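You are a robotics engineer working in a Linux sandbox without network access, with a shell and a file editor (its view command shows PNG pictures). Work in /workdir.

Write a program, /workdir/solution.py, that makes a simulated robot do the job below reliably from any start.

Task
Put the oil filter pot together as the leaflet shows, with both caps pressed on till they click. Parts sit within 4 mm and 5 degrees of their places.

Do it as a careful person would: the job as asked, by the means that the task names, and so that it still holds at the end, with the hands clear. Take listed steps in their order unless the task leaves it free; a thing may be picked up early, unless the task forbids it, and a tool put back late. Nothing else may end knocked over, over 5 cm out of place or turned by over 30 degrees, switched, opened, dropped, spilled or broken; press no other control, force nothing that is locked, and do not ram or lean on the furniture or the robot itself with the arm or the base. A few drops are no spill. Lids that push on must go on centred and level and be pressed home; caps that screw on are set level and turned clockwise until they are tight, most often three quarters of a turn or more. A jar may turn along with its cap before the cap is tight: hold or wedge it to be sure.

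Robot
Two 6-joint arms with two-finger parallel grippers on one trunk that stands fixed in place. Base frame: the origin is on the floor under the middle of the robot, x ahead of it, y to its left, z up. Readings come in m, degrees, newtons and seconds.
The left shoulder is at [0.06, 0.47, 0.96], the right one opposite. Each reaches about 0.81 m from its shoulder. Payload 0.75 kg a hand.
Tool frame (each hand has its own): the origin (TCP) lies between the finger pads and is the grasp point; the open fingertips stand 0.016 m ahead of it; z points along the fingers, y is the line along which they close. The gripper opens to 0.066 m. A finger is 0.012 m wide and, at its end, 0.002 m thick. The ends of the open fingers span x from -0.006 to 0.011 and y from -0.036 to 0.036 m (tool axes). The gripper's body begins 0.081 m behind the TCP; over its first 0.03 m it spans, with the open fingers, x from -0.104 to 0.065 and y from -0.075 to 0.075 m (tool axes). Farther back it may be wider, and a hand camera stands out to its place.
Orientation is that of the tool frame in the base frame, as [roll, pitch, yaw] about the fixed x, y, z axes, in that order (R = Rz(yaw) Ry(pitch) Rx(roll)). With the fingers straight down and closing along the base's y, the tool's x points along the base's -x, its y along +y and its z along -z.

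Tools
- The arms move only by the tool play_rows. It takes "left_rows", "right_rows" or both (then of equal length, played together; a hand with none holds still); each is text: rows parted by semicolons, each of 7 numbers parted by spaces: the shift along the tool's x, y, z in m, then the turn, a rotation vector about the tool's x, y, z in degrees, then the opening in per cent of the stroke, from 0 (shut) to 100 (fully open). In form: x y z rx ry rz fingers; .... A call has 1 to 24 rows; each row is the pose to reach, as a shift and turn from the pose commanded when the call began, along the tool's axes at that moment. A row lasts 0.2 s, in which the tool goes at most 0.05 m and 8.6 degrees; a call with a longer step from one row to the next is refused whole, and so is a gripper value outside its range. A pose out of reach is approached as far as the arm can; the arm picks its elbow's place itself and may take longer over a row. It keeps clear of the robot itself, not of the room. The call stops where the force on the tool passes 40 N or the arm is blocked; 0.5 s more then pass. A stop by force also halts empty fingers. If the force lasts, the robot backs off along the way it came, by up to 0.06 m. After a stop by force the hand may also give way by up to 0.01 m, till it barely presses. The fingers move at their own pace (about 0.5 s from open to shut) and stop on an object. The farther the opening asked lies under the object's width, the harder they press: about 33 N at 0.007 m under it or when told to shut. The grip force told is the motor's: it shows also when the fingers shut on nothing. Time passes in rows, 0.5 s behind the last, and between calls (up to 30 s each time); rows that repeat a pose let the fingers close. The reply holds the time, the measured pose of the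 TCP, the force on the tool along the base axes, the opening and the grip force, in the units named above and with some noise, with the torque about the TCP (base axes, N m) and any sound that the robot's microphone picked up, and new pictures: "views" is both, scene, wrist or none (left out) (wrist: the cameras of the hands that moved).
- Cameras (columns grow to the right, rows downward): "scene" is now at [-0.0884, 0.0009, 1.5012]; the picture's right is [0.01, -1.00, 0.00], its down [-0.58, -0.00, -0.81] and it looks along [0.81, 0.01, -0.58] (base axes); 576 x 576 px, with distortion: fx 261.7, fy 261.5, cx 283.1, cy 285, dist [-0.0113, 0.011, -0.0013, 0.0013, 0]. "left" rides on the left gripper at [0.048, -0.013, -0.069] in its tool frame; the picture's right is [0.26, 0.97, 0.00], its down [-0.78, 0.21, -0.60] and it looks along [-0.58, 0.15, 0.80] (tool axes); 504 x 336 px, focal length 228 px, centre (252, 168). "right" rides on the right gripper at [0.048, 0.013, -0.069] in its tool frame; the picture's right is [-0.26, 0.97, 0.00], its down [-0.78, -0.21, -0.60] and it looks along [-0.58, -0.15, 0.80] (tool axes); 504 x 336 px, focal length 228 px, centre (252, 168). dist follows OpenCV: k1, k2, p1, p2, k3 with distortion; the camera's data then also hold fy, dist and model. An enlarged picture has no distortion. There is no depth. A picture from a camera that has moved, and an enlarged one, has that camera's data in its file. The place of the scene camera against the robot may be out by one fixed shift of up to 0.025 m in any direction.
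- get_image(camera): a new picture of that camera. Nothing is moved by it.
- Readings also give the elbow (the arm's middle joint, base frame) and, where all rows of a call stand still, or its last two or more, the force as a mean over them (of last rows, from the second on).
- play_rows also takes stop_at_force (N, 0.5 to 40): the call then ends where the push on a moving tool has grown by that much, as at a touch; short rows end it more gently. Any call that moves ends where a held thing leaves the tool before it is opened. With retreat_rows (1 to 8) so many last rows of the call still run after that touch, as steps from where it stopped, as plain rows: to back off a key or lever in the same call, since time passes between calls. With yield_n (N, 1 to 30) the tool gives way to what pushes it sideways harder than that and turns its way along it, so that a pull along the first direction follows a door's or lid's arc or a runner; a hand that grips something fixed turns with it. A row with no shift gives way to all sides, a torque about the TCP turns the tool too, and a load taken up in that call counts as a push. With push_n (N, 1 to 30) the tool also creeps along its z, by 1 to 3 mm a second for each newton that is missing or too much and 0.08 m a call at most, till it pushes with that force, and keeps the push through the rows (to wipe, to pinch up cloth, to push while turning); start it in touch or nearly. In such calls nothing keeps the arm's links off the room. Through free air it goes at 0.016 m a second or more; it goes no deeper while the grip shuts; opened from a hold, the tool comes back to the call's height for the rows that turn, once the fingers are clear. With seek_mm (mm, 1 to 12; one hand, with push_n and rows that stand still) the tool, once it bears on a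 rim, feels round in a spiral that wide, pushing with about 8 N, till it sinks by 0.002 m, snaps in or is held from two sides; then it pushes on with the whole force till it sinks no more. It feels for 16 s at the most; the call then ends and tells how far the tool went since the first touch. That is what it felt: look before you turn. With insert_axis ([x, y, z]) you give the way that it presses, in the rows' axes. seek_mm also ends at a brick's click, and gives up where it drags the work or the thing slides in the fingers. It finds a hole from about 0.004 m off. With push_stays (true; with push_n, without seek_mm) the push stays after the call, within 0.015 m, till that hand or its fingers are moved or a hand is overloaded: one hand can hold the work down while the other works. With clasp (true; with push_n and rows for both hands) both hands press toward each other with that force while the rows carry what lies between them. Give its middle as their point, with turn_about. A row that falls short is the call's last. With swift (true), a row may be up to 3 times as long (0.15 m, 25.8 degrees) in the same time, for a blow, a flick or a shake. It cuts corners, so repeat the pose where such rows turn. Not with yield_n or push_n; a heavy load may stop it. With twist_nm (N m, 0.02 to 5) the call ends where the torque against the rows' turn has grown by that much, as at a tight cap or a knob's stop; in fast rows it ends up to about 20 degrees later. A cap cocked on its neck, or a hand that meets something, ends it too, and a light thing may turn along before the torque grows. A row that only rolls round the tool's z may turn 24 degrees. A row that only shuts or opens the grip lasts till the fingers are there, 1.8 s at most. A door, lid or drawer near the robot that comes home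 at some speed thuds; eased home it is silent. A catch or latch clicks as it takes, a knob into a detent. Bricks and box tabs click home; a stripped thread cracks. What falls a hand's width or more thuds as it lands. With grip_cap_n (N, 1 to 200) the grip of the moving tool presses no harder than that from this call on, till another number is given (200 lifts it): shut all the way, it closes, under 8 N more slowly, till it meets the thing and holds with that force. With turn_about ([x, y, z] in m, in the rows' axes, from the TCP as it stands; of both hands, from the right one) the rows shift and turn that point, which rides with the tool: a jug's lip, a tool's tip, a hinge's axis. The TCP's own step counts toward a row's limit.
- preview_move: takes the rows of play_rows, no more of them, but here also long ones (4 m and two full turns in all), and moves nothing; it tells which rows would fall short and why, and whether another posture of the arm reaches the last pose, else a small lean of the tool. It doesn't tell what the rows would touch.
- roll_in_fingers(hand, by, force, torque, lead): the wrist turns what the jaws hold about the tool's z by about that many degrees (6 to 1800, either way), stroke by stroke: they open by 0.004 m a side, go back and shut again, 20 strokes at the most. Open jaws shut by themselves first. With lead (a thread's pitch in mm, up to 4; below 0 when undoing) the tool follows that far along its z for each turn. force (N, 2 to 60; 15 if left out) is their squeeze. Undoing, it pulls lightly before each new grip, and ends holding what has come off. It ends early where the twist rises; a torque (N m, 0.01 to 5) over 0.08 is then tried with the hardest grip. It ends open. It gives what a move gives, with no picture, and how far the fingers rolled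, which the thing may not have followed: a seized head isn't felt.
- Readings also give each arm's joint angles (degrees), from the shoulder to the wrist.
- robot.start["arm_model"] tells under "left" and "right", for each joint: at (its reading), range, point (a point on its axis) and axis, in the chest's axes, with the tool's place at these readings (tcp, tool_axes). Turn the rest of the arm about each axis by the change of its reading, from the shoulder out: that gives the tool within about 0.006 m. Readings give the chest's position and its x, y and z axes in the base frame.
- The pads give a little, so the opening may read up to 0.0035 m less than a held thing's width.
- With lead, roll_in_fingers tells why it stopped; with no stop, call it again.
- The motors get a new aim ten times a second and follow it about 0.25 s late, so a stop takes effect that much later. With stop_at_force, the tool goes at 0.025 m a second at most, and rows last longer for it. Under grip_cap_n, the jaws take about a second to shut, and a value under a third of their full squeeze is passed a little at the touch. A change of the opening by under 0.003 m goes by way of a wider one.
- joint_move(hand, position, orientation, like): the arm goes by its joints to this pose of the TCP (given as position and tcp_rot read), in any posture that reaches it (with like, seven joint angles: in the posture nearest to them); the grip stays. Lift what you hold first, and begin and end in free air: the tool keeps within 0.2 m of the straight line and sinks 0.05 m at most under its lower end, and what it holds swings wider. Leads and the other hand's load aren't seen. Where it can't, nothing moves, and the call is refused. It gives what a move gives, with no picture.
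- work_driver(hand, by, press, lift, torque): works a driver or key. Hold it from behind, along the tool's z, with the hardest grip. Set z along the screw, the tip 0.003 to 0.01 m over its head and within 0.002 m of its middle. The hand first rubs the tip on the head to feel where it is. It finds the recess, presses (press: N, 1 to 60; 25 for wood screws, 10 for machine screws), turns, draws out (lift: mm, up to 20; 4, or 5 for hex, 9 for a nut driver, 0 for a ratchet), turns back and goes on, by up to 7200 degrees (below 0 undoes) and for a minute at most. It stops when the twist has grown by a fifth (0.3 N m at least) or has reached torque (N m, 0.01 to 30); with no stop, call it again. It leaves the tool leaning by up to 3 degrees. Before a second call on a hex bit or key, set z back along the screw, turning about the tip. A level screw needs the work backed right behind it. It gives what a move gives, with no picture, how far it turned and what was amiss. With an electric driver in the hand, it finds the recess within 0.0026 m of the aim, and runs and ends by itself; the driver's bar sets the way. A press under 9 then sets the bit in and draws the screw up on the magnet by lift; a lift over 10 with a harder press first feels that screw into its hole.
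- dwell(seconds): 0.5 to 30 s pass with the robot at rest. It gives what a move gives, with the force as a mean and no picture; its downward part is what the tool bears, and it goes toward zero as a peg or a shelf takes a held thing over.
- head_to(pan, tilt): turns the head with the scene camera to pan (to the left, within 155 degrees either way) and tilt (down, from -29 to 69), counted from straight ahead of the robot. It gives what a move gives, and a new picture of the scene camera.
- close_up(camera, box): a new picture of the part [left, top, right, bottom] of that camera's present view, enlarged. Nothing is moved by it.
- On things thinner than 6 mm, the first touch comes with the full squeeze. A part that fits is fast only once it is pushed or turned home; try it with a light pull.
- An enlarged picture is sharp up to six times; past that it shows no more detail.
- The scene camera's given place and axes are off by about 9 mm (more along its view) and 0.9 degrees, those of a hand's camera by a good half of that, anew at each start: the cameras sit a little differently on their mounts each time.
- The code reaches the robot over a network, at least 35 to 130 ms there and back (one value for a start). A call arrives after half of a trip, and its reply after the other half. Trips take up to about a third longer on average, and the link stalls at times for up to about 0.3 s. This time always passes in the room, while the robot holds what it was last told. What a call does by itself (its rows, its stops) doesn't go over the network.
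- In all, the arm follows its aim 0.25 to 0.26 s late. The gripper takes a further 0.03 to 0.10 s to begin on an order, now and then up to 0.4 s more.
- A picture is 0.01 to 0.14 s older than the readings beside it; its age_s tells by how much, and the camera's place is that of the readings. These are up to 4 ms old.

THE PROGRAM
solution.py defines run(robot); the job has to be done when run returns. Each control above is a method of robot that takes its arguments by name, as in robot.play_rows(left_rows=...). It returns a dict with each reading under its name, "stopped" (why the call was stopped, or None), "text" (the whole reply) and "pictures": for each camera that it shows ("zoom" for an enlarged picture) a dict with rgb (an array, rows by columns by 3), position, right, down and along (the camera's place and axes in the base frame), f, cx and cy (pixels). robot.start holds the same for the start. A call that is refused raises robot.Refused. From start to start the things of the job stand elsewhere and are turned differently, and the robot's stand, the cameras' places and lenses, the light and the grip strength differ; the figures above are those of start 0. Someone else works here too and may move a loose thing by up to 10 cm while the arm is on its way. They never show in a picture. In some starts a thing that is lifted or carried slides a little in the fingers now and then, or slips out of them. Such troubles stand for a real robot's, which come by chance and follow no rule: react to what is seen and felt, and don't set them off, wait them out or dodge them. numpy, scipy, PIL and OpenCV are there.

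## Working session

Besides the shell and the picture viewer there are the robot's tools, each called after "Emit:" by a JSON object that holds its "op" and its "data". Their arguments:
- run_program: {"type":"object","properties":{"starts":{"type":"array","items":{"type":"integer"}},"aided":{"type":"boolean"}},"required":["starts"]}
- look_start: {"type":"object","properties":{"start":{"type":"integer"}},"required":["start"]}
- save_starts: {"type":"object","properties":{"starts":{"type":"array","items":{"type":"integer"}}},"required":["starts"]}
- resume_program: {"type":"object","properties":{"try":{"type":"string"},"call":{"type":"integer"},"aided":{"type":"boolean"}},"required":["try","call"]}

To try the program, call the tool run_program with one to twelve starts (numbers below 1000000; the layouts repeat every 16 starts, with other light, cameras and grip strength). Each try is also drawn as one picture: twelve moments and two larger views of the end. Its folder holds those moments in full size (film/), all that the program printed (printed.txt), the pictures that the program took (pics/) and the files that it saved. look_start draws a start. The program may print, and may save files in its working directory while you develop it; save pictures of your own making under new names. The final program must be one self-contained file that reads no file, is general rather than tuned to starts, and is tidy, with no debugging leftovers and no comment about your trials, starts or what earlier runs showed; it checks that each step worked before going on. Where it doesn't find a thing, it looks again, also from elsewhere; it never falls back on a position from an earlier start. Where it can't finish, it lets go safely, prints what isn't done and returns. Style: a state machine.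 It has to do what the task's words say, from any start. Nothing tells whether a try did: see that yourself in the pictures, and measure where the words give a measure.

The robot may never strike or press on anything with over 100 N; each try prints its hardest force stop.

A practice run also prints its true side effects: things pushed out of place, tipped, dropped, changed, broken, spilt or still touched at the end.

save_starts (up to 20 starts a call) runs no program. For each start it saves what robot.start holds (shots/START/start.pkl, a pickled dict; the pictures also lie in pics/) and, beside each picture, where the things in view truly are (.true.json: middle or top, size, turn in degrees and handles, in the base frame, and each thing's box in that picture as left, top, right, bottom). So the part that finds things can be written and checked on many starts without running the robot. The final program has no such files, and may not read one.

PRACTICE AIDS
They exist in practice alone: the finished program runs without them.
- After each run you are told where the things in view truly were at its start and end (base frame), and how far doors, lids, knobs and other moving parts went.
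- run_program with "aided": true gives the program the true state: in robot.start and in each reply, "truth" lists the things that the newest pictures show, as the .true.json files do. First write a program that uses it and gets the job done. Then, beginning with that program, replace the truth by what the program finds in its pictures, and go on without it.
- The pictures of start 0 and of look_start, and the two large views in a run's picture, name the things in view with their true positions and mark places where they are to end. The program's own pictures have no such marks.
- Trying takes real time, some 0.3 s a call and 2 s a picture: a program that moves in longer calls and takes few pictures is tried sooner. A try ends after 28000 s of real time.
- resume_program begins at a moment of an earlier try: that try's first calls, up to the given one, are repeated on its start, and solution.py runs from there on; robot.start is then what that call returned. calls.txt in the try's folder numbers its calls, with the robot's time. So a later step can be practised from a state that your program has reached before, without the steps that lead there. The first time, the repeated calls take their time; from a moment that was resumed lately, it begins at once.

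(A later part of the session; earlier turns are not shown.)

```bash
cd /workdir && cat src/30_vision.py src/40_arm.py
```

```text
# ---------------------------------------------------------------- pictures

def camera_pose(picture):
    u, _, vt = np.linalg.svd(np.column_stack([picture['right'], picture['down'], picture['along']]))
    return frame(picture['position'], u @ vt)


class Lens:
    """A pinhole camera at some pose, with a mask of what its own fingers hide."""

    def __init__(self, focal, centre, size, pose):
        self.focal, self.centre, self.size, self.pose = focal, np.array(centre), np.array(size), pose
        self.hidden = np.zeros(self.size[::-1], np.uint8)

    @property
    def eye(self):
        return self.pose[:3, 3]

    def local(self, points):
        return (points - self.eye) @ self.pose[:3, :3]

    def project(self, points):
        p = self.local(points)
        return self.centre + self.focal * p[..., :2] / np.maximum(p[..., 2:], 1e-3)

    def pixel_size(self, point):
        return max(self.local(point)[2], 0.03) / self.focal

    def frames(self, pixels, border=3):
        return ((pixels > border) & (pixels < self.size - 1 - border)).all(-1)

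    def index(self, pixels):
        pixels = np.clip(np.rint(pixels), 0, self.size - 1).astype(np.int32)
        return pixels[..., 1], pixels[..., 0]

    def shows(self, pixels):
        return self.frames(pixels) & (self.hidden[self.index(pixels)] == 0)

    def hide(self, corners, margin=3):
        """Mask the convex body with these corners."""
        corners = corners[self.local(corners)[:, 2] > 0.004]
        if len(corners) > 2:
            hull = cv2.convexHull(np.clip(self.project(corners), -20000, 20000).astype(np.int32))
            cv2.fillConvexPoly(self.hidden, hull, 1)
            cv2.polylines(self.hidden, [hull], True, 1, 2 * margin + 1)


class View(Lens):
    """A hand's picture, with its colour gradients."""

    BINS = 12

    def __init__(self, picture, pose, hand, joints):
        self.rgb, self.hand, self.joints = picture['rgb'], hand, joints
        super().__init__(picture['f'], (picture['cx'] - 0.5, picture['cy'] - 0.5), self.rgb.shape[1::-1], pose)
        tone = cv2.GaussianBlur(np.sqrt(self.rgb.astype(np.float32) / 255 + 0.02), (0, 0), 1.1)
        self.gx = cv2.Sobel(tone, cv2.CV_32F, 1, 0, scale=1 / 8)
        self.gy = cv2.Sobel(tone, cv2.CV_32F, 0, 1, scale=1 / 8)
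        self.grain = max(0.002, float(np.percentile(np.sqrt((self.gx ** 2 + self.gy ** 2).sum(2))[::3, ::3], 35)))
        self.bystanders = []
        self._maps = {}

    @property
    def tool(self):
        return self.pose @ inverse(self.hand.mount)

    def coarse(self, point, pixel):
        """The view with no finer pixels than this at a point."""
        share = self.pixel_size(point) / max(pixel, 1e-9)
        if share > 0.9:
            return self
        rgb = cv2.resize(self.rgb, None, fx=share, fy=share, interpolation=cv2.INTER_AREA)
        cx, cy = (self.centre + 0.5) * share
        view = View(dict(rgb=rgb, f=self.focal * share, cx=cx, cy=cy), self.pose, self.hand, self.joints)
        view.hidden = cv2.resize(self.hidden, rgb.shape[1::-1], interpolation=cv2.INTER_NEAREST)
        view.bystanders = self.bystanders
        return view

    def normals(self, points, tangents):
        pixels = self.project(points)
        along = unit(self.project(points + 1e-4 * tangents) - pixels + 1e-12)
        return pixels, np.stack([along[..., 1], -along[..., 0]], -1)

    def colours(self, points):
        pixels = self.project(points)
        return self.rgb[self.index(pixels[self.shows(pixels)])].astype(float)

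    def strength(self, slope):
        """How surely a gradient of this size is an edge, from 0 to 1."""
        excess = np.maximum(slope - 2 * self.grain, 0)
        return excess / (excess + 2 * self.grain)

    def edge_maps(self, slack):
        """For each direction, a map of the edges that lie within some pixels."""
        if slack not in self._maps:
            xx, yy, xy = (self.gx ** 2).sum(2), (self.gy ** 2).sum(2), (self.gx * self.gy).sum(2)
            direction, slope = 0.5 * np.arctan2(2 * xy, xx - yy), np.sqrt(xx + yy)
            u, v = np.meshgrid(*(np.arange(n, dtype=np.float32) for n in self.size))
            du, dv = np.cos(direction), np.sin(direction)
            crest = np.ones(slope.shape, bool)
            for side in (1, -1):
                crest &= slope >= cv2.remap(slope, u + side * du, v + side * dv, cv2.INTER_LINEAR)
            sure = self.strength(slope) * crest * (self.hidden == 0)
            sure[:2] = sure[-2:] = sure[:, :2] = sure[:, -2:] = 0
            maps = []
            for k in range(self.BINS):
                agree = np.clip((np.cos(2 * (direction - k * np.pi / self.BINS)) - 0.7) / 0.2, 0, 1)
                near = cv2.dilate((sure * agree).astype(np.float32), np.ones((2 * slack + 1,) * 2, np.uint8))
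                near = cv2.GaussianBlur(near, (0, 0), 0.4 + 0.4 * slack)
                maps.append(near - 0.7 * cv2.blur(near, (8 * slack + 9,) * 2))
            self._maps[slack] = np.stack(maps)
        return self._maps[slack]

    def edge_scores(self, points, tangents, shifts, slack):
        """How well an outline lies on edges after each of the shifts."""
        maps = self.edge_maps(slack)
        normals = self.normals(points + shifts.mean(0), tangents)[1]
        bins = np.rint(np.arctan2(normals[:, 1], normals[:, 0]) / np.pi * self.BINS).astype(int) % self.BINS
        offsets = (bins * maps[0].size).astype(np.int32)
        points, scores = self.local(points).astype(np.float32), []
        for chunk in np.array_split((shifts @ self.pose[:3, :3]).astype(np.float32), len(shifts) // 500 + 1):
            scale = np.float32(self.focal) / np.maximum(points[:, 2] + chunk[:, 2:], np.float32(1e-3))
            u, v = (np.clip((points[:, k] + chunk[:, k, None]) * scale + np.float32(self.centre[k] + 0.5),
                            0, float(self.size[k] - 1)).astype(np.int32) for k in (0, 1))
            scores.append(maps.take(offsets + v * int(self.size[0]) + u).mean(1))
        return np.concatenate(scores)

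    def nearest_edges(self, pixels, normals, reach):
        """Offset along each normal to the likeliest edge, and how sure that edge is."""
        steps = span(reach, 0.5)
        grid = (pixels[:, None] + steps[:, None] * normals[:, None]).astype(np.float32)
        gx, gy = (cv2.remap(g, grid[..., 0], grid[..., 1], cv2.INTER_CUBIC) for g in (self.gx, self.gy))
        nx, ny = normals[:, None, :1], normals[:, None, 1:]
        across = np.linalg.norm(gx * nx + gy * ny, axis=2)
        along = np.linalg.norm(gy * nx - gx * ny, axis=2)[:, 1:-1]
        before, middle, after = across[:, :-2], across[:, 1:-1], across[:, 2:]
        sure = self.strength(middle) * ((middle > before) & (middle >= after) & (middle > 2 * along))
        best = (np.arange(len(pixels)), (sure * np.exp(-2 * (steps[1:-1] / reach) ** 2)).argmax(1))
        bend = np.minimum(before[best] - 2 * middle[best] + after[best], -1e-9)
        return steps[1:-1][best[1]] + np.clip(0.25 * (before[best] - after[best]) / bend, -0.25, 0.25), sure[best]


@dataclass
class Fit:
    pose: np.ndarray
    support: float = 0.0
    seen: float = 0.0
    covariance: np.ndarray = None

    @property
    def score(self):
        return self.support * np.sqrt(self.seen)


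def fit_outline(view, outline, start, expected, spread, reaches):
    """Move a body until its outline lies on the picture's edges.

    outline(pose) gives the visible edge points and their directions in the body's frame, and the share of the
    whole outline that they make up. spread is how far the pose may lie from the expected one (m, degrees).
    """
    pose, stiffness = start.copy(), np.diag(1 / np.asarray(spread, float) ** 2)
    for reach in reaches:
        points, tangents, seen = outline(pose)
        if len(points) < 12:
            return Fit(pose)
        pixels, normals = view.normals(apply(pose, points), tangents @ pose[:3, :3].T)
        offsets, sure = view.nearest_edges(pixels, normals, reach)
        targets = pixels + offsets[:, None] * normals
        for _ in range(4):
            world = apply(pose, points)
            local = view.local(world)
            errors = ((view.project(world) - targets) * normals).sum(1)
            slant = -(normals * local[:, :2]).sum(1) / local[:, 2]
            pull = (np.column_stack([normals, slant]) * view.focal / local[:, 2:]) @ view.pose[:3, :3].T
            jacobian = np.hstack([pull, np.radians(np.cross(world - pose[:3, 3], pull))])
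            weights = sure / (1 + (errors / max(0.5, reach / 4)) ** 2) * min(1, 60 / len(points)) / 0.5 ** 2
            away = np.r_[pose[:3, 3] - expected[:3, 3], turn_vector(pose[:3, :3] @ expected[:3, :3].T)]
            covariance = np.linalg.inv(jacobian.T @ (weights[:, None] * jacobian) + stiffness)
            step = -covariance @ (jacobian.T @ (weights * errors) + stiffness @ away)
            pose = frame(pose[:3, 3] + step[:3], turn(step[3:]) @ pose[:3, :3])
    return Fit(pose, float(np.mean(np.minimum(1.6 * sure, 1) * np.exp(-(errors / 1.2) ** 2))), seen, covariance)


def peaks(places, scores, count, apart):
    """The best-scoring places, no two of them close together."""
    chosen, left = [], np.argsort(-scores)[:20000]
    while len(left) and len(chosen) < count:
        chosen.append(left[0])
        left = left[np.linalg.norm(places[left] - places[left[0]], axis=1) > apart]
    return chosen


# ---------------------------------------------------------------- the arms

UPPER_ARM, FOREARM, WRIST_TO_TCP, CRANK = 0.3059, 0.3, 0.1997, 11.31
STROKE = 0.066
DEAD_BAND = np.array([0.1, 0.7, 0.3, 0.15, 0.18, 0.1])
JOINT_LIMITS = np.array([(-172, -100, CRANK + 20, -172, 5, -172), (172, 68, 170, 172, 124, 172)])


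def tool_rotation(azimuth, lean):
    """Fingers down, leaning toward the azimuth, with the camera on the opposite side."""
    return about_z(azimuth) @ about_y(180 - lean)


class Arm:
    """One arm. Poses are true ones: the errors of the joint readings and of the camera's mount are allowed for.

    reply is the robot's latest one, shared by both arms.
    """

    def __init__(self, robot, side, reply):
        self.robot, self.side, self.reply = robot, side, reply
        self.sign = -1 if side == 'left' else 1
        self.shoulder = np.array([0.06, -0.47 * self.sign, 0.96])
        self.given_mount = inverse(self.reading) @ camera_pose(robot.start['pictures'][side])
        self.mount = self.given_mount
        self.errors = np.zeros(9)
        self.slack = np.zeros(6)
        self.opening = STROKE

    # -- kinematics

    def forward(self, joints):
        """The tool's pose at these joint angles."""
        waist = about_z(self.sign * joints[0])
        elbow = self.shoulder + waist @ about_y(joints[1] + CRANK)[:, 2] * UPPER_ARM
        forearm = waist @ about_y(joints[1] + joints[2])
        tool = forearm @ about_z(self.sign * joints[3]) @ about_y(joints[4]) @ about_z(self.sign * joints[5])
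        return frame(elbow + forearm[:, 2] * FOREARM + tool[:, 2] * WRIST_TO_TCP, tool)

    def solve(self, poses):
        """Joint angles for tool poses; out of reach, the elbow comes out straight."""
        x, y, z = np.moveaxis(self.wrist(poses) - self.shoulder, -1, 0)
        length = np.minimum(np.sqrt(x * x + y * y + z * z), UPPER_ARM + FOREARM - 1e-6)
        waist, line = np.arctan2(y, x), np.arctan2(np.hypot(x, y), z)
        upper, fore = (np.arccos(np.clip((a * a + length ** 2 - b * b) / (2 * a * length), -1, 1))
                       for a, b in ((UPPER_ARM, FOREARM), (FOREARM, UPPER_ARM)))
        ahead, side, up = np.moveaxis(poses[..., :3, :3], (-2, -1), (0, 1))
        ahead, side = np.cos(waist) * ahead + np.sin(waist) * side, np.cos(waist) * side - np.sin(waist) * ahead
        c, s = np.cos(line + fore), np.sin(line + fore)
        across, along = c * ahead - s * up, s * ahead + c * up
        angles = np.stack([self.sign * waist, line - upper, upper + fore, self.sign * np.arctan2(side[2], across[2]),
                           np.arccos(np.clip(along[2], -1, 1)), self.sign * np.arctan2(along[1], -along[0])], -1)
        return np.degrees(angles) + [0, -CRANK, CRANK, 0, 0, 0]

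    @staticmethod
    def wrist(poses):
        return poses[..., :3, 3] - WRIST_TO_TCP * poses[..., :3, 2]

    def elbow(self, poses):
        waist, shoulder = np.radians(self.solve(poses)[..., :2] * [self.sign, 1] + [0, CRANK]).T
        upper = np.stack([np.sin(shoulder) * np.cos(waist), np.sin(shoulder) * np.sin(waist), np.cos(shoulder)], -1)
        return self.shoulder + UPPER_ARM * upper

    def true_pose(self, joints, errors=None):
        errors = self.errors if errors is None else errors
        return shifted(self.forward(joints + errors[:6]), errors[6:])

    def joints_for(self, poses):
        """The joint readings at which the tool truly has these poses."""
        return self.solve(shifted(poses, -self.errors[6:])) - self.errors[:6]

    def leeway(self, poses):
        """How many degrees the joints stay inside their limits at these poses; none with the wrist over the shoulder."""
        joints = self.joints_for(poses)
        stretch = joints[..., 2] + min(self.errors[2], 0) - JOINT_LIMITS[0, 2]
        out = np.linalg.norm((self.wrist(poses) - self.shoulder)[..., :2], axis=-1)
        return np.minimum.reduce([(joints - JOINT_LIMITS[0]).min(-1), (JOINT_LIMITS[1] - joints).min(-1), stretch,
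                                  (out - 0.08) * 300])

    # -- readings

    @property
    def reading(self):
        angles = np.delete(self.reply[f'{self.side}_joint angles'], 2)
        return frame(self.reply[f'{self.side}_position'], self.forward(angles)[:3, :3])

    @property
    def joints(self):
        return self.solve(self.reading)

    @property
    def pose(self):
        return self.true_pose(self.joints)

    @property
    def gap(self):
        return self.reply[f'{self.side}_finger_gap']

    @property
    def force(self):
        return np.array(self.reply[f'{self.side}_ft_force'])

    # -- motion. Friction holds a joint still while its command crosses a dead band. slack tells at which side of
    # -- that band each command stands, so that a command that turns round is led across it at once.

    def play(self, steps, **options):
        """Play these poses, given from the commanded one, as rows. Tells why the call was stopped, if it was."""
        rows = [' '.join(f'{n:.5f}' for n in (*step[:3, 3], *turn_vector(step[:3, :3]), 100 * self.opening / STROKE))
                for step in steps]
        self.reply.clear()
        self.reply.update(self.robot.play_rows(**{f'{self.side}_rows': '; '.join(rows)}, **options))
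        return self.reply['stopped']

    def track(self, way, **options):
        """Lead the joints through these readings, one row each."""
        last = self.joints
        commanded = self.forward(last + DEAD_BAND * self.slack)
        for first in range(0, len(way), 24):
            base, steps = inverse(commanded), []
            for joints in way[first:first + 24]:
                moves = np.abs(joints - last) > 0.1
                self.slack, last = np.where(moves, np.sign(joints - last), self.slack), np.where(moves, joints, last)
                commanded = self.forward(joints + DEAD_BAND * self.slack)
                steps.append(base @ commanded)
            if self.play(steps, **options):
                break
        return self.reply['stopped']

    def swing(self, corners):
        """Move the joints evenly from one set of readings to the next."""
        rows, shares = [], np.linspace(0, 1, 40)
        for a, b in zip([self.joints, *corners], corners):
            way = [self.forward(a + share * (b - a)) for share in shares]
            time = np.cumsum([0] + [max(d / 0.033, angle / 6) + 1e-6 for d, angle in map(separation, way, way[1:])])
            rows += [a + share * (b - a) for share in np.interp(np.linspace(0, time[-1], int(time[-1]) + 3), time, shares)]
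        return self.track(rows[1:] + rows[-1:])

    def slide(self, goal, speed=0.06, **options):
        """Move the tool along a straight line."""
        start = self.pose
        distance, angle = separation(start, goal)
        count = int(np.ceil(max(distance / (0.2 * speed), angle / 4, 2)))
        rows = [self.joints_for(blend(start, goal, (k + 1) / count)) for k in range(count)]
        return self.track(rows + rows[-1:], **options)

    def settle(self, goal, within=1.0 * MM, tries=8):
        """Move the tool to a pose near by, and correct it till it is there."""
        for _ in range(tries):
            off = self.pose[:3, 3] - goal[:3, 3]
            if (np.linalg.norm(off * [1, 1, 0.3]) < within and separation(self.pose, goal)[1] < 1.2) or self.slide(goal):
                break

    def nudge(self, point, shift):
        """Shift a point that rides with the tool sideways by the wrist's joints alone, which stick the least."""
        joints, on_tool, steps = self.joints, apply(inverse(self.pose), point), np.eye(6)[3:5]
        effect = np.array([apply(self.true_pose(joints + step), on_tool) - point for step in steps])[:, :2]
        change = np.linalg.solve(effect @ effect.T + (0.7 * MM) ** 2 * np.eye(2), effect @ shift[:2]) @ steps
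        return self.track([joints + change / 2] + [joints + change] * 2)

    def push(self, direction, force, seconds):
        """Press in a direction with some force."""
        axis = [float(n) for n in direction @ self.pose[:3, :3]]
        return self.play([np.eye(4)] * int(seconds / 0.2), push_n=force, insert_axis=axis)

    def set_fingers(self, opening):
        self.opening = min(opening, STROKE)
        self.play([np.eye(4)])
```

```bash
cd /workdir && cat src/45_hand.py src/50_finding.py
```

```text
class Hand(Arm):
    """An arm with its camera and gripper."""

    FOCAL, PICTURE = 227.5, np.array([504, 336])

    @property
    def bodies(self):
        pose = self.pose
        elbow = self.elbow(pose)
        return [(hand_shape(round(self.gap / MM)), pose),
                (FOREARM_SHAPE, frame(elbow, turn_onto(UP, unit(self.wrist(pose) - elbow))))]

    def lens(self):
        """What the camera takes in between the open fingers, in the tool frame."""
        lens = Lens(self.FOCAL, self.PICTURE / 2, self.PICTURE, self.mount)
        for piece in finger_pieces(STROKE):
            lens.hide(piece)
        return lens

    def look(self, points=None, margin=12):
        """A picture, enlarged to these points if there are any."""
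        half = self.PICTURE / 2
        if points is not None:
            pixels = np.clip(self.lens().project(apply(inverse(self.pose), points)), 0, self.PICTURE)
            half = half * np.clip(((np.ptp(pixels, axis=0) / 2 + margin) / half).max(), 1 / 6, 1)
        if half[1] > 0.45 * self.PICTURE[1]:
            return self.view_of(self.robot.get_image(camera=self.side)['pictures'][self.side], self.gap)
        half = np.ceil(half[1] / 2) * np.array([3, 2])
        middle = np.rint(np.clip((pixels.min(0) + pixels.max(0)) / 2, half, self.PICTURE - half))
        box = [int(n) for n in (*(middle - half), *(middle + half))]
        return self.view_of(self.robot.close_up(camera=self.side, box=box)['pictures']['zoom'], self.gap)

    def view_of(self, picture, gap):
        joints = self.solve(camera_pose(picture) @ inverse(self.given_mount))
        view = View(picture, self.true_pose(joints) @ self.mount, self, joints)
        for piece in finger_pieces(gap):
            view.hide(apply(view.tool, piece))
        return view

    def find_fingers(self, view, known):
        """Place the camera on the hand by where it sees the open fingertips. Tells whether it saw them."""
        points, tangents = finger_outline(STROKE)
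        view.pose, view.hidden[:] = self.mount, 0
        start = np.eye(4)
        if not known:
            shifts = lattice(span(0.021, 0.0015), span(0.015, 0.0015), span(0.027, 0.0015))
            start = frame(shifts[view.edge_scores(points, tangents, shifts, 2).argmax()])

        def outline(pose):
            shown = view.shows(view.project(apply(pose, points)))
            return points[shown], tangents[shown], shown.mean()

        fit = fit_outline(view, outline, start, np.eye(4), [0.01] * 6, [5, 4, 3, 2, 2])
        if fit.support > 0.6:
            self.mount = inverse(fit.pose) @ self.mount
        return fit.support > 0.6


# ---------------------------------------------------------------- finding things in pictures

BOARD_HALF = np.array([0.1, 0.47])
WORK_AREA = np.array([(0.22, -0.56), (0.74, 0.72)])
SIGHT = 0.5
LARGE = ('pot', 'bowl', 'strainer', 'lid')
SMALL = ('support disc', 'felt ring', 'cartridge', 'clamp cap', 'spout cap')
# A circle on each part, as radius and height in mm, that shows its colour.
PAINT = {'pot': (67.5, 85), 'bowl': (63.5, 72.5), 'strainer': (61.5, 17), 'lid': (61.5, 11), 'support disc': (21.5, 9.5),
         'felt ring': (18, 10.5), 'cartridge': (17, 18.5), 'clamp cap': (10, 14.5), 'spout cap': (6, 18.5)}


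def unhidden(view, points, others):
    """Which points show in the view, given the (shape, pose) of the things that may stand before them."""
    free = view.shows(view.project(points))
    for shape, pose in others:
        back = inverse(pose)
        free[free] = ~shape.blocks(apply(back, points[free]), apply(back, view.eye), 1.5 * MM)
    return free


def visible_outline(view, shape, others=()):
    def outline(pose):
        points, tangents = shape.edges(apply(inverse(pose), view.eye), 4 * view.pixel_size(pose[:3, 3]))
        free = unhidden(view, apply(pose, points), others)
        return points[free], tangents[free], free.mean() if len(free) else 0.0
    return outline


def settle_on_edges(view, shape, start, expected, spread, others=(), reach=4):
    reaches = [r for r in (14, 10, 7, 5, 4, 3) if r <= reach] + [2, 2]
    return fit_outline(view, visible_outline(view, shape, others), start, expected, spread, reaches)


def refine(view, shape, expected, error, tilt, others):
    """Fit a body that lies within some error (m) and tilt (degrees) of where it is expected."""
    view = view.coarse(expected[:3, 3], shape.ripple)
    points, tangents, _ = visible_outline(view, shape, others)(expected)
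    if len(points) < 12:
        return Fit(expected)
    points, tangents = apply(expected, points), tangents @ expected[:3, :3].T
    middle = points.mean(0)
    pixel, axes = view.pixel_size(middle), turn_onto(UP, unit(middle - view.eye))
    slack = int(np.clip(round(error / pixel / 12), 1, 3))
    deep = 2 * slack * pixel * np.linalg.norm(middle - view.eye) / shape.radius
    across = span(error, 1.5 * slack * pixel)
    shifts = lattice(across, across, span(error, deep)) @ axes.T
    scores = view.edge_scores(points, tangents, shifts, slack) - 0.08 * (shifts ** 2).sum(1) / error ** 2
    fits = [settle_on_edges(view, shape, shifted(expected, shifts[i]), expected, [error] * 3 + [tilt, tilt, 1], others,
                            2 * slack + 3) for i in peaks(shifts @ axes[:, :2], scores, 2, 5 * slack * pixel)]
    return max(fits, key=lambda fit: fit.support)


def pose_vector(pose):
    """Place and tilt of a turned body."""
    return np.r_[pose[:3, 3], np.degrees([-pose[1, 2], pose[0, 2]])]


def combine(expected, spreads, sightings):
    """The poses of some bodies in one arm's frame that agree best with the sightings of both hands' cameras.

    sightings holds (index of the body, view, fit, whether the view is the other arm's).
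    """
    count, centre = len(expected), expected[0][:3, 3]
    information = np.diag(1 / np.r_[np.ravel(spreads), [0.008] * 3, [0.8] * 2] ** 2)
    pull = np.zeros(len(information))
    for index, radius, view, fit, foreign in sightings:
        ray, lever = fit.pose[:3, 3] - view.eye, fit.pose[:3, 3] - centre
        noise = fit.covariance[:5, :5] + np.diag(np.array([0.25 * MM] * 3 + [0.3] * 2) ** 2)
        noise[:3, :3] += np.outer(ray, ray) * (0.2 * MM / radius) ** 2
        design = np.zeros((5, len(pull)))
        design[:, 5 * index:5 * index + 5] = np.eye(5)
        if foreign:
            design[:, -5:] = np.eye(5)
            design[:3, -2:] = np.radians(np.cross(np.eye(3)[:2], lever)).T
        weight = design.T @ np.linalg.inv(noise)
        information += weight @ design
        pull += weight @ (pose_vector(fit.pose) - pose_vector(expected[index]))
    steps = np.linalg.solve(information, pull).reshape(-1, 5)[:count]
    return [frame(pose[:3, 3] + step[:3], turn([*step[3:], 0]) @ pose[:3, :3]) for pose, step in zip(expected, steps)]


def paint_of(view, name, pose, others=()):
    """Median colour of a part's face, and how speckled it is; None where it doesn't show."""
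    local = circle(*np.array(PAINT[name]) * MM, 72)
    points = apply(pose, local[~SHAPES[name].blocks(local, apply(inverse(pose), view.eye), -0.4 * MM)])
    colours = view.colours(points[unhidden(view, points, others)])
    if len(colours) < 8:
        return None
    low, high = np.percentile(colours.sum(1), (10, 80))
    return np.median(colours, 0) + 1, (high - low) / (high + 30)


def sweep(view, shape, feet, rotation, slack):
    """Score a shape's outline at each of these places. Gives the places that are in sight, and their scores."""
    tops = feet + rotation[:, 2] * shape.height
    feet = feet[view.frames(view.project(tops), -10) & (np.linalg.norm(tops - view.eye, axis=1) < SIGHT)]
    tiles = np.floor(feet[:, :2] / 0.07) @ [1000, 1]
    scores = np.zeros(len(feet))
    for tile in np.unique(tiles):
        middle = feet[tiles == tile].mean(0)
        points, tangents = shape.edges(rotation.T @ (view.eye - middle), 3 * view.pixel_size(middle))
        keep = np.linspace(0, len(points) - 1, min(len(points), 56)).astype(int)
        scores[tiles == tile] = view.edge_scores(points[keep] @ rotation.T, tangents[keep] @ rotation.T,
                                                 feet[tiles == tile], slack)
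    return feet, scores


def work_area(step, heights):
    return lattice(*[np.arange(low, high, step) for low, high in WORK_AREA.T], heights)


def is_red(colour):
    return colour[0] > 0.9 * (colour[1] + colour[2])


def rough_sightings(view, name):
    """Where a large part may stand in a view whose camera pose isn't calibrated yet."""
    shape = BODIES[name]
    feet, scores = sweep(view, shape, work_area(0.006, BOARD_Z + span(0.036, 0.012)), np.eye(3), 2)
    found = []
    for i in peaks(feet[:, :2], scores, 4, 0.02):
        if scores[i] < 0.2:
            break
        fit = settle_on_edges(view, shape, frame(feet[i]), frame(feet[i]), [0.02] * 3 + [6, 6, 1], reach=7)
        paint = paint_of(view, name, fit.pose) if fit.support > 0.55 and fit.seen > 0.5 else None
        if paint and is_red(paint[0]) == (name in ('pot', 'lid')) and abs(fit.pose[2, 3] - BOARD_Z) < 0.04 \
                and angle_between(fit.pose[:3, 2], UP) < 11:
            found.append(Sighting(view, name, fit))
    return found


class Sighting:
    """A part as one picture shows it. It keeps its place before the camera when the arm is calibrated anew."""

    def __init__(self, view, name, fit):
        self.view, self.name, self.fit = view, name, fit
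        self.before_camera = inverse(view.pose) @ fit.pose
        self.score = fit.score

    @property
    def pose(self):
        return self.view.pose @ self.before_camera


def calibrate(hands, stands):
    """Find the errors of the joint readings by which each part stands level on the board in all of its sightings.

    stands holds a list of sightings for each part. Gives the parts' places.
    """
    arm_noise = np.diag(np.array([1.5 * MM] * 3 + [0.5] * 2) ** 2)
    whiten = {s: np.linalg.cholesky(np.linalg.inv(s.fit.covariance[:5, :5] + arm_noise)).T for g in stands for s in g}
    spread = np.tile([2.5] * 6 + [4 * MM] * 3, len(hands))

    def misfits(x):
        errors = dict(zip(hands, (x[:len(spread)] * spread).reshape(-1, 9)))
        rows = [x[:len(spread)]]
        for group, place in zip(stands, x[len(spread):].reshape(-1, 2)):
            for s in group:
                hand = s.view.hand
                pose = hand.true_pose(s.view.joints, errors[hand]) @ hand.mount @ s.before_camera
                off = whiten[s] @ (pose_vector(pose) - (*place, BOARD_Z, 0, 0))
                rows.append(off / (1 + off @ off / 12) ** 0.25)
        return np.concatenate(rows)

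    start = np.r_[np.concatenate([hand.errors for hand in hands]) / spread,
                  np.ravel([group[0].pose[:2, 3] for group in stands])]
    x = least_squares(misfits, start, x_scale='jac', max_nfev=15).x
    for hand, errors in zip(hands, (x[:len(spread)] * spread).reshape(-1, 9)):
        hand.errors = errors
    return [np.array([*place, BOARD_Z]) for place in x[len(spread):].reshape(-1, 2)]
```

```bash
cd /workdir && cat src/55_scene.py src/60_routes.py src/70_plans.py
```

```text
# ---------------------------------------------------------------- the scene

class Scene:
    """What is known of the board and of the parts, and the means to find it out."""

    def __init__(self, hands):
        self.hands = hands
        self.poses = {}
        self.board = None
        self.wood = {}

    def others(self, *names):
        return [(SHAPES[name], pose) for name, pose in self.poses.items() if name not in names]

    def partner(self, hand):
        return next(other for other in self.hands if other is not hand)

    def before(self, view, *names):
        """What may stand before these parts in a view."""
        return self.others(*names) + view.bystanders

    def place(self, name):
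        return self.poses[name][:3, 3]

    # -- the first survey

    def find_large(self, views):
        """Find the large parts, and calibrate the arms on them. Gives the names of those that weren't seen."""
        rough = [s for view in views for name in LARGE for s in rough_sightings(view, name)]
        stands = {}
        while rough:
            def company(seed):
                near = [s for s in rough if s.name == seed.name and level_distance(s.pose, seed.pose) < 0.06]
                return list({s.view: s for s in sorted(near, key=lambda s: s.score)}.values())[::-1]
            group = max(map(company, rough), key=lambda group: sum(s.score ** 3 for s in group))
            stands[group[0].name] = group
            rough = [s for s in rough if s.name not in stands and level_distance(s.pose, group[0].pose) > 0.1]
        for reach in (7, 4, None):
            stands = {name: group for name, group in stands.items() if group}
            places = calibrate(self.hands, list(stands.values()))
            self.poses = {name: frame(place) for name, place in zip(stands, places)}
            for view in views:
                view.pose = view.hand.true_pose(view.joints) @ view.hand.mount
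            if reach:
                stands = {name: self.sightings(views, name, reach) for name in stands}
        return [name for name in LARGE if name not in self.poses]

    def sightings(self, views, name, reach):
        found, pose = [], self.poses[name]
        others = [(BODIES[other], p) for other, p in self.poses.items() if other != name]
        for view in views:
            if np.linalg.norm(pose[:3, 3] - view.eye) < SIGHT + 0.05:
                fit = settle_on_edges(view, BODIES[name], pose, pose, [0.02] * 3 + [6, 6, 1], others, reach)
                if fit.support > 0.55 and fit.seen > 0.45:
                    found.append(Sighting(view, name, fit))
        return found

    def find_spout(self, views):
        """Turn the pot's model until spout and handle lie where the pictures show them."""
        shape, angles = SHAPES['pot'], np.arange(0, 360, 2)
        spout, handle = (sample_line(a, b, 8)[0] for a, b, _ in shape.tubes[1::2])
        scores = np.zeros(len(angles))
        for view in views:
            for k, angle in enumerate(angles if np.linalg.norm(self.place('pot') - view.eye) < SIGHT + 0.05 else ()):
                pose = frame(self.place('pot'), about_z(angle))
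                eye = apply(inverse(pose), view.eye)
                points, tangents = join(side_lines(shape.tubes, eye, 0.006))
                free = ~BODIES['pot'].blocks(points, eye, 0) & view.shows(view.project(apply(pose, points)))
                if free.any():
                    scores[k] += free.mean() * view.edge_scores(apply(pose, points[free]), tangents[free] @ pose[:3, :3].T,
                                                                np.zeros((1, 3)), 1)[0]
                for line, sign in ((spout, 1), (handle, -1)):
                    colours = view.colours(apply(pose, line[~BODIES['pot'].blocks(line, eye, 0)]))
                    scores[k] += 0.02 * sign * np.sum(is_red(colours.T))
        self.poses['pot'] = frame(self.place('pot'), about_z(angles[scores.argmax()]))

    def find_board(self, views):
        """Lay the board's rectangle where it is brighter inside than just outside, on both sides."""
        cell, best = 0.0025, -np.inf
        across, along = span(0.25, cell), span(0.75, 4 * cell)
        wide, long, strip = int(2 * BOARD_HALF[0] / cell), int(2 * BOARD_HALF[1] / 4 / cell), 6
        for yaw in span(3, 0.5):
            origin = frame((*self.place('pot')[:2], BOARD_Z), about_z(yaw))
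            light = top_view(views, apply(origin, lattice(across, along, [0]))).reshape(len(across), -1)
            sides, ends = steps_in(light, strip), steps_in(light.T, 3).T
            sides = cv2.boxFilter(sides, -1, (long, 1), normalize=False)
            ends = cv2.boxFilter(ends, -1, (1, wide), normalize=False) / 4
            near, far = np.roll(sides, wide // 2, 0), -np.roll(sides, -wide // 2, 0)
            scores = near + far + 2 * np.minimum(near, far) + 2 * (np.roll(ends, long // 2, 1) - np.roll(ends, -long // 2, 1))
            scores[np.abs(across) > 0.1] = scores[:, np.abs(along) > 0.2] = -np.inf
            if scores.max() > best:
                i, j = np.unravel_index(scores.argmax(), scores.shape)
                best, self.board = scores.max(), origin @ frame((across[i], along[j], 0))

    def learn_colours(self, views):
        """The board's colour in each camera is the measure for all others."""
        points = apply(self.board, lattice(span(0.085, 0.017), span(0.45, 0.015), [0]))
        for hand in self.hands:
            colours = [view.colours(points[unhidden(view, points, self.others())]) for view in views if view.hand is hand]
            self.wood[hand.side] = np.median(np.vstack(colours), 0) + 1

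    # -- loose parts

    def resting_places(self, name, step, around=None, radius=None):
        """The ways a part can lie, as (rotation, feet): flat on board or counter, or aslant on the board's edge."""
        shape = BODIES[name]
        if around is None:
            feet = work_area(step, [BOARD_Z])
        else:
            feet = lattice(around[0] + span(radius, step), around[1] + span(radius, step), [BOARD_Z])
        out = (np.abs(apply(inverse(self.board), feet)[:, :2]) - BOARD_HALF).max(1)
        ways = [(np.eye(3), np.vstack([feet[out < 0.008],
                                       feet[out > shape.radius - 0.01] - UP * (BOARD_Z - COUNTER_Z)]))]
        for side in (1, -1):
            for tilt in (15, 20, 26, 33, 41) if name in SMALL else (6, 8, 11):
                angle = np.radians(tilt)
                out = (BOARD_Z - COUNTER_Z) / np.tan(angle) - shape.foot_radius * np.cos(angle)
                if -0.004 < out < shape.foot_radius:
                    feet = lattice(side * (BOARD_HALF[0] + out + span(0.009, step)), span(BOARD_HALF[1], step),
                                   [COUNTER_Z - BOARD_Z + shape.foot_radius * np.sin(angle)])
                    ways.append((self.board[:3, :3] @ about_y(side * tilt), apply(self.board, feet)))
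        for rotation, feet in ways:
            feet = feet[apply(inverse(self.board), feet)[:, 0] > -0.145]
            if around is not None:
                feet = feet[np.linalg.norm(feet[:, :2] - around[:2], axis=1) < radius]
            for other, pose in self.others(name):
                feet = feet[other.distance(apply(inverse(pose), feet + UP * 0.008)) > 0.5 * min(shape.radius, 0.03)]
            if len(feet):
                yield rotation, feet

    def recognise(self, view, name, around=None, radius=None):
        """The fits of a loose part in a view that have its outline and its colour, the best first."""
        shape, others = BODIES[name], self.before(view, name)
        view = view if around is None else view.coarse(around, shape.ripple)
        pixel = 0.0015 if around is None else view.pixel_size(around)
        step = float(np.clip(5 * pixel, 0.001, 0.003))
        slack = int(np.clip(round(0.6 * step / pixel), 1, 4))
        poses, scores = [], []
        for rotation, feet in self.resting_places(name, step, around, radius):
            feet, score = sweep(view, shape, feet, rotation, slack)
            best = peaks(feet, score, 5, shape.radius / 2)
            poses += [frame(feet[i], rotation) for i in best]
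            scores += list(score[best])
        fits = []
        for i in peaks(np.reshape(poses, (-1, 4, 4))[:, :3, 3], np.array(scores), 5, 0.003):
            fit = settle_on_edges(view, shape, poses[i], poses[i], [0.004, 0.004, 0.002, 2.5, 2.5, 1], others, 2 * slack + 2)
            if fit.support > 0.45 and fit.seen > 0.45 and self.looks_like(view, name, fit.pose, others):
                fits.append(fit)
        return sorted(fits, key=lambda fit: -fit.score)

    def looks_like(self, view, name, pose, others):
        paint = paint_of(view, name, pose, others)
        if paint is None:
            return False
        if name in LARGE:
            return is_red(paint[0]) == (name in ('pot', 'lid'))
        (red, green, blue), speckle = paint[0] / self.wood[view.hand.side], paint[1]
        return {'support disc': speckle > 0.4 and blue > red,
                'felt ring': speckle < 0.25 and green > 1.1 and blue > red,
                'cartridge': speckle < 0.3 and green < 0.7 and blue > red,
                'clamp cap': red > 1.0 and blue < 0.75 * red and green > 0.45 * red,
                'spout cap': speckle < 0.45 and green < 0.75 and blue > 0.9 * red}[name]

    def find_small(self, views, name):
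        """Put a small part where the most views agree on it. Tells whether any shows it."""
        fits = [self.recognise(view, name) for view in views]
        best, most = None, 0.0
        for fit in (fit for group in fits for fit in group):
            votes = sum(max([other.score ** 3 for other in group if level_distance(other.pose, fit.pose) < 0.012], default=0)
                        for group in fits) + 0.01 * fit.score
            if votes > most:
                best, most = fit, votes
        if best:
            self.poses[name] = best.pose
        return best is not None


def top_view(views, points):
    """The mean logarithm of the brightness with which the views show these points; nan where none does."""
    total, count = np.zeros(len(points)), np.zeros(len(points))
    for view in views:
        pixels = view.project(points)
        shown = view.shows(pixels) & (np.linalg.norm(points - view.eye, axis=1) < SIGHT + 0.1)
        total[shown] += np.log(view.rgb[view.index(pixels[shown])][:, 1] + 20.0)
        count += shown
    return np.where(count > 0, total / np.maximum(count, 1), np.nan)


def steps_in(light, strip):
    """How much brighter the strip after each row is than the strip before it."""
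    rise = sum(np.roll(light, -k, 0) - np.roll(light, k, 0) for k in range(1, strip + 1)) / strip
    return np.clip(np.nan_to_num(rise), -0.6, 0.6)


# ---------------------------------------------------------------- keeping clear, and choosing where to look from

# Boxes in the board's frame: the counter and the board, both a little low so that fingertips may come near them,
# then the room kept for the low and the tall things behind the board and for the leaflet beside it.
ROOM = np.array([[(-0.14, 1), (-2, 2), (-1, COUNTER_Z - BOARD_Z - 0.004)],
                 [(-0.1, 0.1), (-0.47, 0.47), (-1, -0.004)],
                 [(0.175, 1), (-2, 2), (-1, 0.015)],
                 [(0.27, 1), (-2, 2), (-1, 0.35)],
                 [(-0.1, 0.13), (-1, -0.505), (-1, 0.26)]])
FAR = 0.04


def clearance(scene, hand, tools, gap, bodies, load=None):
    """How far a hand, its forearm and its load stay from the room and from the bodies, at each of the tool poses."""
    shape = hand_shape(round(gap / MM))
    skin = np.vstack([shape.skin] + ([apply(load.in_hand, SHAPES[load.name].skin)] if load else []))
    padding = np.r_[shape.padding, np.zeros(len(skin) - len(shape.skin)), np.full(6, 0.035)]
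    tools = np.asarray(tools)
    points = np.hstack([apply_each(tools, skin), np.linspace(hand.elbow(tools), hand.wrist(tools), 6, axis=1)])
    low, high = points.min((0, 1)), points.max((0, 1))
    local = apply(inverse(scene.board), points).astype(np.float32)
    distance = np.minimum.reduce([box_distance(local, box) for box in ROOM])
    for body, pose in bodies:
        middle, reach = apply(pose, body.middle), body.ball + Shape.BORDER
        if box_distance(middle, zip(low, high)) < reach:
            near = np.nonzero(np.abs(points[..., 2] - middle[2]) < reach)
            inside = apply(inverse(pose), points[near])
            margin = 0.012 if isinstance(body, HandShape) else 0.0
            distance[near] = np.minimum(distance[near], body.distance(inside) - margin)
    return np.minimum((distance - padding).min(1), FAR)


def lifted(hand, pose, height):
    """The joints for a pose so much higher, drawn in toward the shoulder as far as the reach demands."""
    pose = raised(pose, height)
    inward = unit((hand.shoulder - pose[:3, 3]) * [1, 1, 0])
    poses = np.array([shifted(pose, pull * inward) for pull in sorted(span(0.2, 0.01), key=abs)])
    poses = poses[hand.leeway(poses) > 1]
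    return hand.joints_for(poses[0]) if len(poses) else None


def route(scene, hand, goal, bodies, load=None):
    """The lowest way to a pose that keeps clear of the bodies, as its corners' joints, and by how much it does."""
    ends, heights = (hand.pose, goal), (0, 0.04, 0.08, 0.13, 0.19, 0.26)
    gap = hand.gap if load else hand.opening
    at_ends = clearance(scene, hand, ends, gap, bodies, load)
    corners = {(end, height): lifted(hand, ends[end], height) for end in (0, 1) for height in heights[1:]}
    corners.update({(0, 0): hand.joints, (1, 0): hand.joints_for(goal)})

    @lru_cache(maxsize=None)
    def spare(first, second):
        a, b = corners[first], corners[second]
        if a is None or b is None:
            return -np.inf
        if first == second:
            return np.inf
        tools = [hand.true_pose(joints) for joints in np.linspace(a, b, int(np.abs(a - b).max() / 4) + 5)]
        from_ends = np.array([[separation(tool, end)[0] for end in ends] for tool in tools])
        wanted = np.minimum((at_ends + 0.2 * from_ends).min(1), 0.022) - 0.003
        return (clearance(scene, hand, tools, gap, bodies, load) - wanted).min()

    best, most = None, -np.inf
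    for up, down in sorted(((a, b) for a in heights for b in heights), key=lambda pair: sum(pair) + max(pair)):
        way = [(0, 0), (0, up), (1, down), (1, 0)]
        least = min(map(spare, way, way[1:]))
        if least > most:
            best, most = [corners[corner] for corner in list(dict.fromkeys(way))[1:]], least
        if most >= 0:
            break
    return best, most


def visible_from(hand, tools, points, bodies):
    """For each tool pose, which points the hand's camera would see."""
    lens = hand.lens()
    local = np.array([apply(inverse(tool), points) for tool in tools])
    seen = lens.shows(lens.project(local)) & lens.frames(lens.project(local), 15)
    eyes = np.broadcast_to(np.array([apply(tool, lens.eye) for tool in tools])[:, None], local.shape)
    for body, pose in bodies:
        back = inverse(pose)
        seen[seen] = ~body.blocks(apply(back, np.broadcast_to(points, local.shape)[seen]), apply(back, eyes[seen]),
                                  0.5 * MM, 3 * MM)
    return seen


def stations(scene, hand, target, ranges, bodies):
    """The free tool poses from which the camera faces a point at one of these distances."""
    ray = hand.mount[:3, :3] @ unit(np.array([0, -0.25, 1]))
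    tools = [frame(target - rotation @ (distance * ray + hand.mount[:3, 3]), rotation)
             for rotation in (tool_rotation(azimuth, lean) for azimuth in range(0, 360, 15) for lean in range(-30, 51, 10))
             for distance in ranges]
    tools = np.array(tools)[hand.leeway(np.array(tools)) > 4]
    return list(tools[clearance(scene, hand, tools, STROKE, bodies) > 0.02]) if len(tools) else []


# ---------------------------------------------------------------- how each part is taken, and where it goes

@dataclass(frozen=True)
class Handling:
    """In mm: the width that is gripped and the opening for it, the heights on the part that the fingertips may have,
    the top of the gripped face, how far back the hand waits, and how far from the part's axis it grips."""
    width: float
    opening: float
    tips: tuple
    top: float
    back_off: float = 45
    offsets: tuple = (0,)


@dataclass(frozen=True)
class Seat:
    """The part that takes another, and in mm from the pot's foot the heights of that one's foot: when it is home,
    when it first could touch, when it is brought in, and the highest at which it may be let go."""
    host: str
    home: float
    entry: float
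    approach: float
    release: float = None
    out: float = 0


HANDLING = {
    'pot': Handling(3.3, 30, (98,), 124.5, 60, (-63.9, 63.9)),
    'bowl': Handling(12, 30, (28, 34), 46, 65),
    'support disc': Handling(54, 66, (1.2,), 9),
    'felt ring': Handling(54, 66, (1.2,), 10),
    'cartridge': Handling(53.5, 66, (3,), 18),
    'clamp cap': Handling(34, 54, (3,), 14),
    'strainer': Handling(13.4, 34, (10, 15), 30, 55),
    'lid': Handling(29.4, 50, (36,), 51),
    'spout cap': Handling(23, 43, (4,), 18),
}
SEATS = {
    'bowl': Seat('pot', 55.5, 124.5, 142),
    'support disc': Seat('bowl', 59.5, 107.8, 128, 100),
    'felt ring': Seat('bowl', 68.5, 107.8, 128, 100),
    'cartridge': Seat('bowl', 78.5, 107.8, 128, 100),
    'clamp cap': Seat('bowl', 96.5, 107.8, 128),
    'strainer': Seat('bowl', 114, 127.5, 147),
    'lid': Seat('strainer', 123.4, 130.5, 155),
    'spout cap': Seat('spout', 102, SPOUT_TOP, 136, out=SPOUT_OUT),
}
CAPS = ('clamp cap', 'spout cap')
LEANS = range(-30, 56, 5)
TURNS = np.array([frame(rotation=about_z(angle)) for angle in range(0, 360, 10)])


@dataclass
class Plan:
    """A part to be carried: by which hand, with the tool at which pose on it, and to which pose of the part."""
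    name: str
    hand: Hand
    pick: np.ndarray
    in_hand: np.ndarray
    goal: np.ndarray
    final: bool
    cost: float

    def tool_for(self, pose):
        return pose @ inverse(self.in_hand)


def seat_pose(pot, name, height=None):
    seat = SEATS[name]
    return pot @ frame(np.array([seat.out, 0, seat.home if height is None else height]) * MM)


@lru_cache(maxsize=None)
def grips(name):
    """The tool's poses in a part's frame, each to be turned about its axis, with what their lean costs."""
    handling, found = HANDLING[name], []
    for lean, tip, offset in product(LEANS, handling.tips, handling.offsets):
        rotation, angle = tool_rotation(0, lean), np.radians(lean)
        lead = np.clip((handling.top - tip) / 2 * np.tan(angle), -5, 5)
        on_part = np.array([0, offset, tip + (5 - abs(lead)) * abs(np.sin(angle))]) * MM
        found.append((frame(on_part - rotation @ (PINCH_X + lead * MM, 0, TIP_Z), rotation),
                      ((lean - 2) / 22) ** 2 + (tip - handling.tips[0]) / 4))
    return sorted(found, key=lambda option: option[1])


def backed_off(tools, name, share=1.0):
    return shifted(tools, unit(UP - tools[..., :3, 2]) * HANDLING[name].back_off * MM * share)


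def strain(scene, hand, stages, gap, bodies):
    """What each of some short ways of the tool costs in reach and in room; infinite where it can't be done.

    stages holds the tool poses of all the ways, first at their lower ends and last at their upper ones.
    """
    leeways = np.minimum(hand.leeway(stages[0]), hand.leeway(stages[-1]))
    costs = np.where(leeways > 2, np.maximum(1 - leeways / 14, 0) * 3, np.inf)
    for index, tools in enumerate(stages):
        able = costs < np.inf
        if able.any():
            rooms = clearance(scene, hand, tools[able], gap, bodies)
            cramped = np.maximum((0.01 + 0.004 * index) - rooms, 0) / (0.005 + 0.006 * index)
            costs[able] += np.where(rooms > 3 * MM, cramped, np.inf)
    return costs


def pick_costs(scene, hand, name, pose, tools):
    return strain(scene, hand, [backed_off(tools, name, share) for share in (0, 0.45, 1)], HANDLING[name].opening * MM,
                  scene.others(name) + [(SHAPES[name], pose)])


def easiest_pick(scene, hand, name, pose, grip):
    tools = pose @ TURNS @ grip
    costs = pick_costs(scene, hand, name, pose, tools)
    return costs.min(), tools[costs.argmin()]


def easiest_fit(scene, hand, name, grip):
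    """The cost of bringing a part to its seat with this grip, and the part's pose where it is let go."""
    seat, pot, gap = SEATS[name], scene.poses['pot'], (HANDLING[name].width + 8) * MM
    earlier = list(SEATS)[:list(SEATS).index(name)]
    bodies = scene.others(*earlier, name) + [(SHAPES[other], seat_pose(pot, other)) for other in earlier]
    height = seat.home
    if seat.release:
        heights = np.r_[np.arange(seat.home + 3, seat.release, 3), seat.release]
        skin = apply(grip, hand_shape(round(gap / MM)).skin)
        rooms = [SHAPES['bowl'].distance(skin + UP * (h - SEATS['bowl'].home) * MM).min() for h in heights]
        height = next((h for h, room in zip(heights, rooms) if room > 3.5 * MM), seat.release)
    poses = seat_pose(pot, name, height) @ TURNS
    stages = [raised(poses @ grip, share * (seat.approach - height) * MM) for share in (0, 0.45, 1)]
    costs = strain(scene, hand, stages, gap, bodies)
    return costs.min() + (height - seat.home) / 25, poses[costs.argmin()]


def free_spots(scene, name):
    """Places on the board where a part may be put by, with the room round each."""
    radius = SHAPES[name].radius
    spots = apply(scene.board, lattice(span(BOARD_HALF[0] - 0.7 * radius - 0.02, 0.02), span(0.42, 0.02), [0]))
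    skins = np.vstack([apply(pose, shape.skin) for shape, pose in scene.others(name)])
    rooms = np.linalg.norm(spots[:, None, :2] - skins[:, :2], axis=2).min(1) - radius
    return spots[rooms > 0.012], rooms[rooms > 0.012]


def plan_part(scene, name):
    """The easiest way to bring a part to its seat; failing that, to a spot from which it can go there."""
    pose, picks, fits = scene.poses[name], [], []
    best = Plan(name, None, None, None, None, False, np.inf)
    for (grip, leaning), hand in product(grips(name), scene.hands):
        if leaning + 1.5 > best.cost < 9:
            break
        pick_cost, pick = easiest_pick(scene, hand, name, pose, grip)
        fit_cost, goal = easiest_fit(scene, hand, name, grip)
        if pick_cost + fit_cost + leaning < best.cost:
            best = Plan(name, hand, pick, inverse(grip), goal, True, pick_cost + fit_cost + leaning)
        picks += [(pick_cost + leaning, hand, grip, pick)] * int(pick_cost < np.inf)
        fits += [(fit_cost + leaning, hand, grip)] * int(fit_cost < np.inf)
    if best.cost > 9 and picks and fits:
        picks, fits = (sorted(options, key=lambda option: option[0])[:4] for options in (picks, fits))
        spots, rooms = free_spots(scene, name)
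        reach = [np.linalg.norm((spots - option[1].shoulder)[:, :2], axis=1) for option in (picks[0], fits[0])]
        merits = np.minimum(rooms, 0.06) - 2 * np.maximum(np.max(reach, 0) - 0.52, 0) \
            - 0.1 * np.linalg.norm(spots - pose[:3, 3], axis=1)
        for spot in (frame(spots[k]) for k in peaks(spots, merits, 8, 0.03)):
            onward = min(cost + easiest_pick(scene, hand, name, spot, grip)[0] for cost, hand, grip in fits)
            for cost, hand, grip, pick in picks if onward < np.inf else ():
                down_cost, down = easiest_pick(scene, hand, name, spot, grip)
                if cost + onward + 0.3 * down_cost < best.cost:
                    best = Plan(name, hand, pick, inverse(grip), down @ inverse(grip), False, cost + onward + 0.3 * down_cost)
    return best if best.cost < np.inf else None
```

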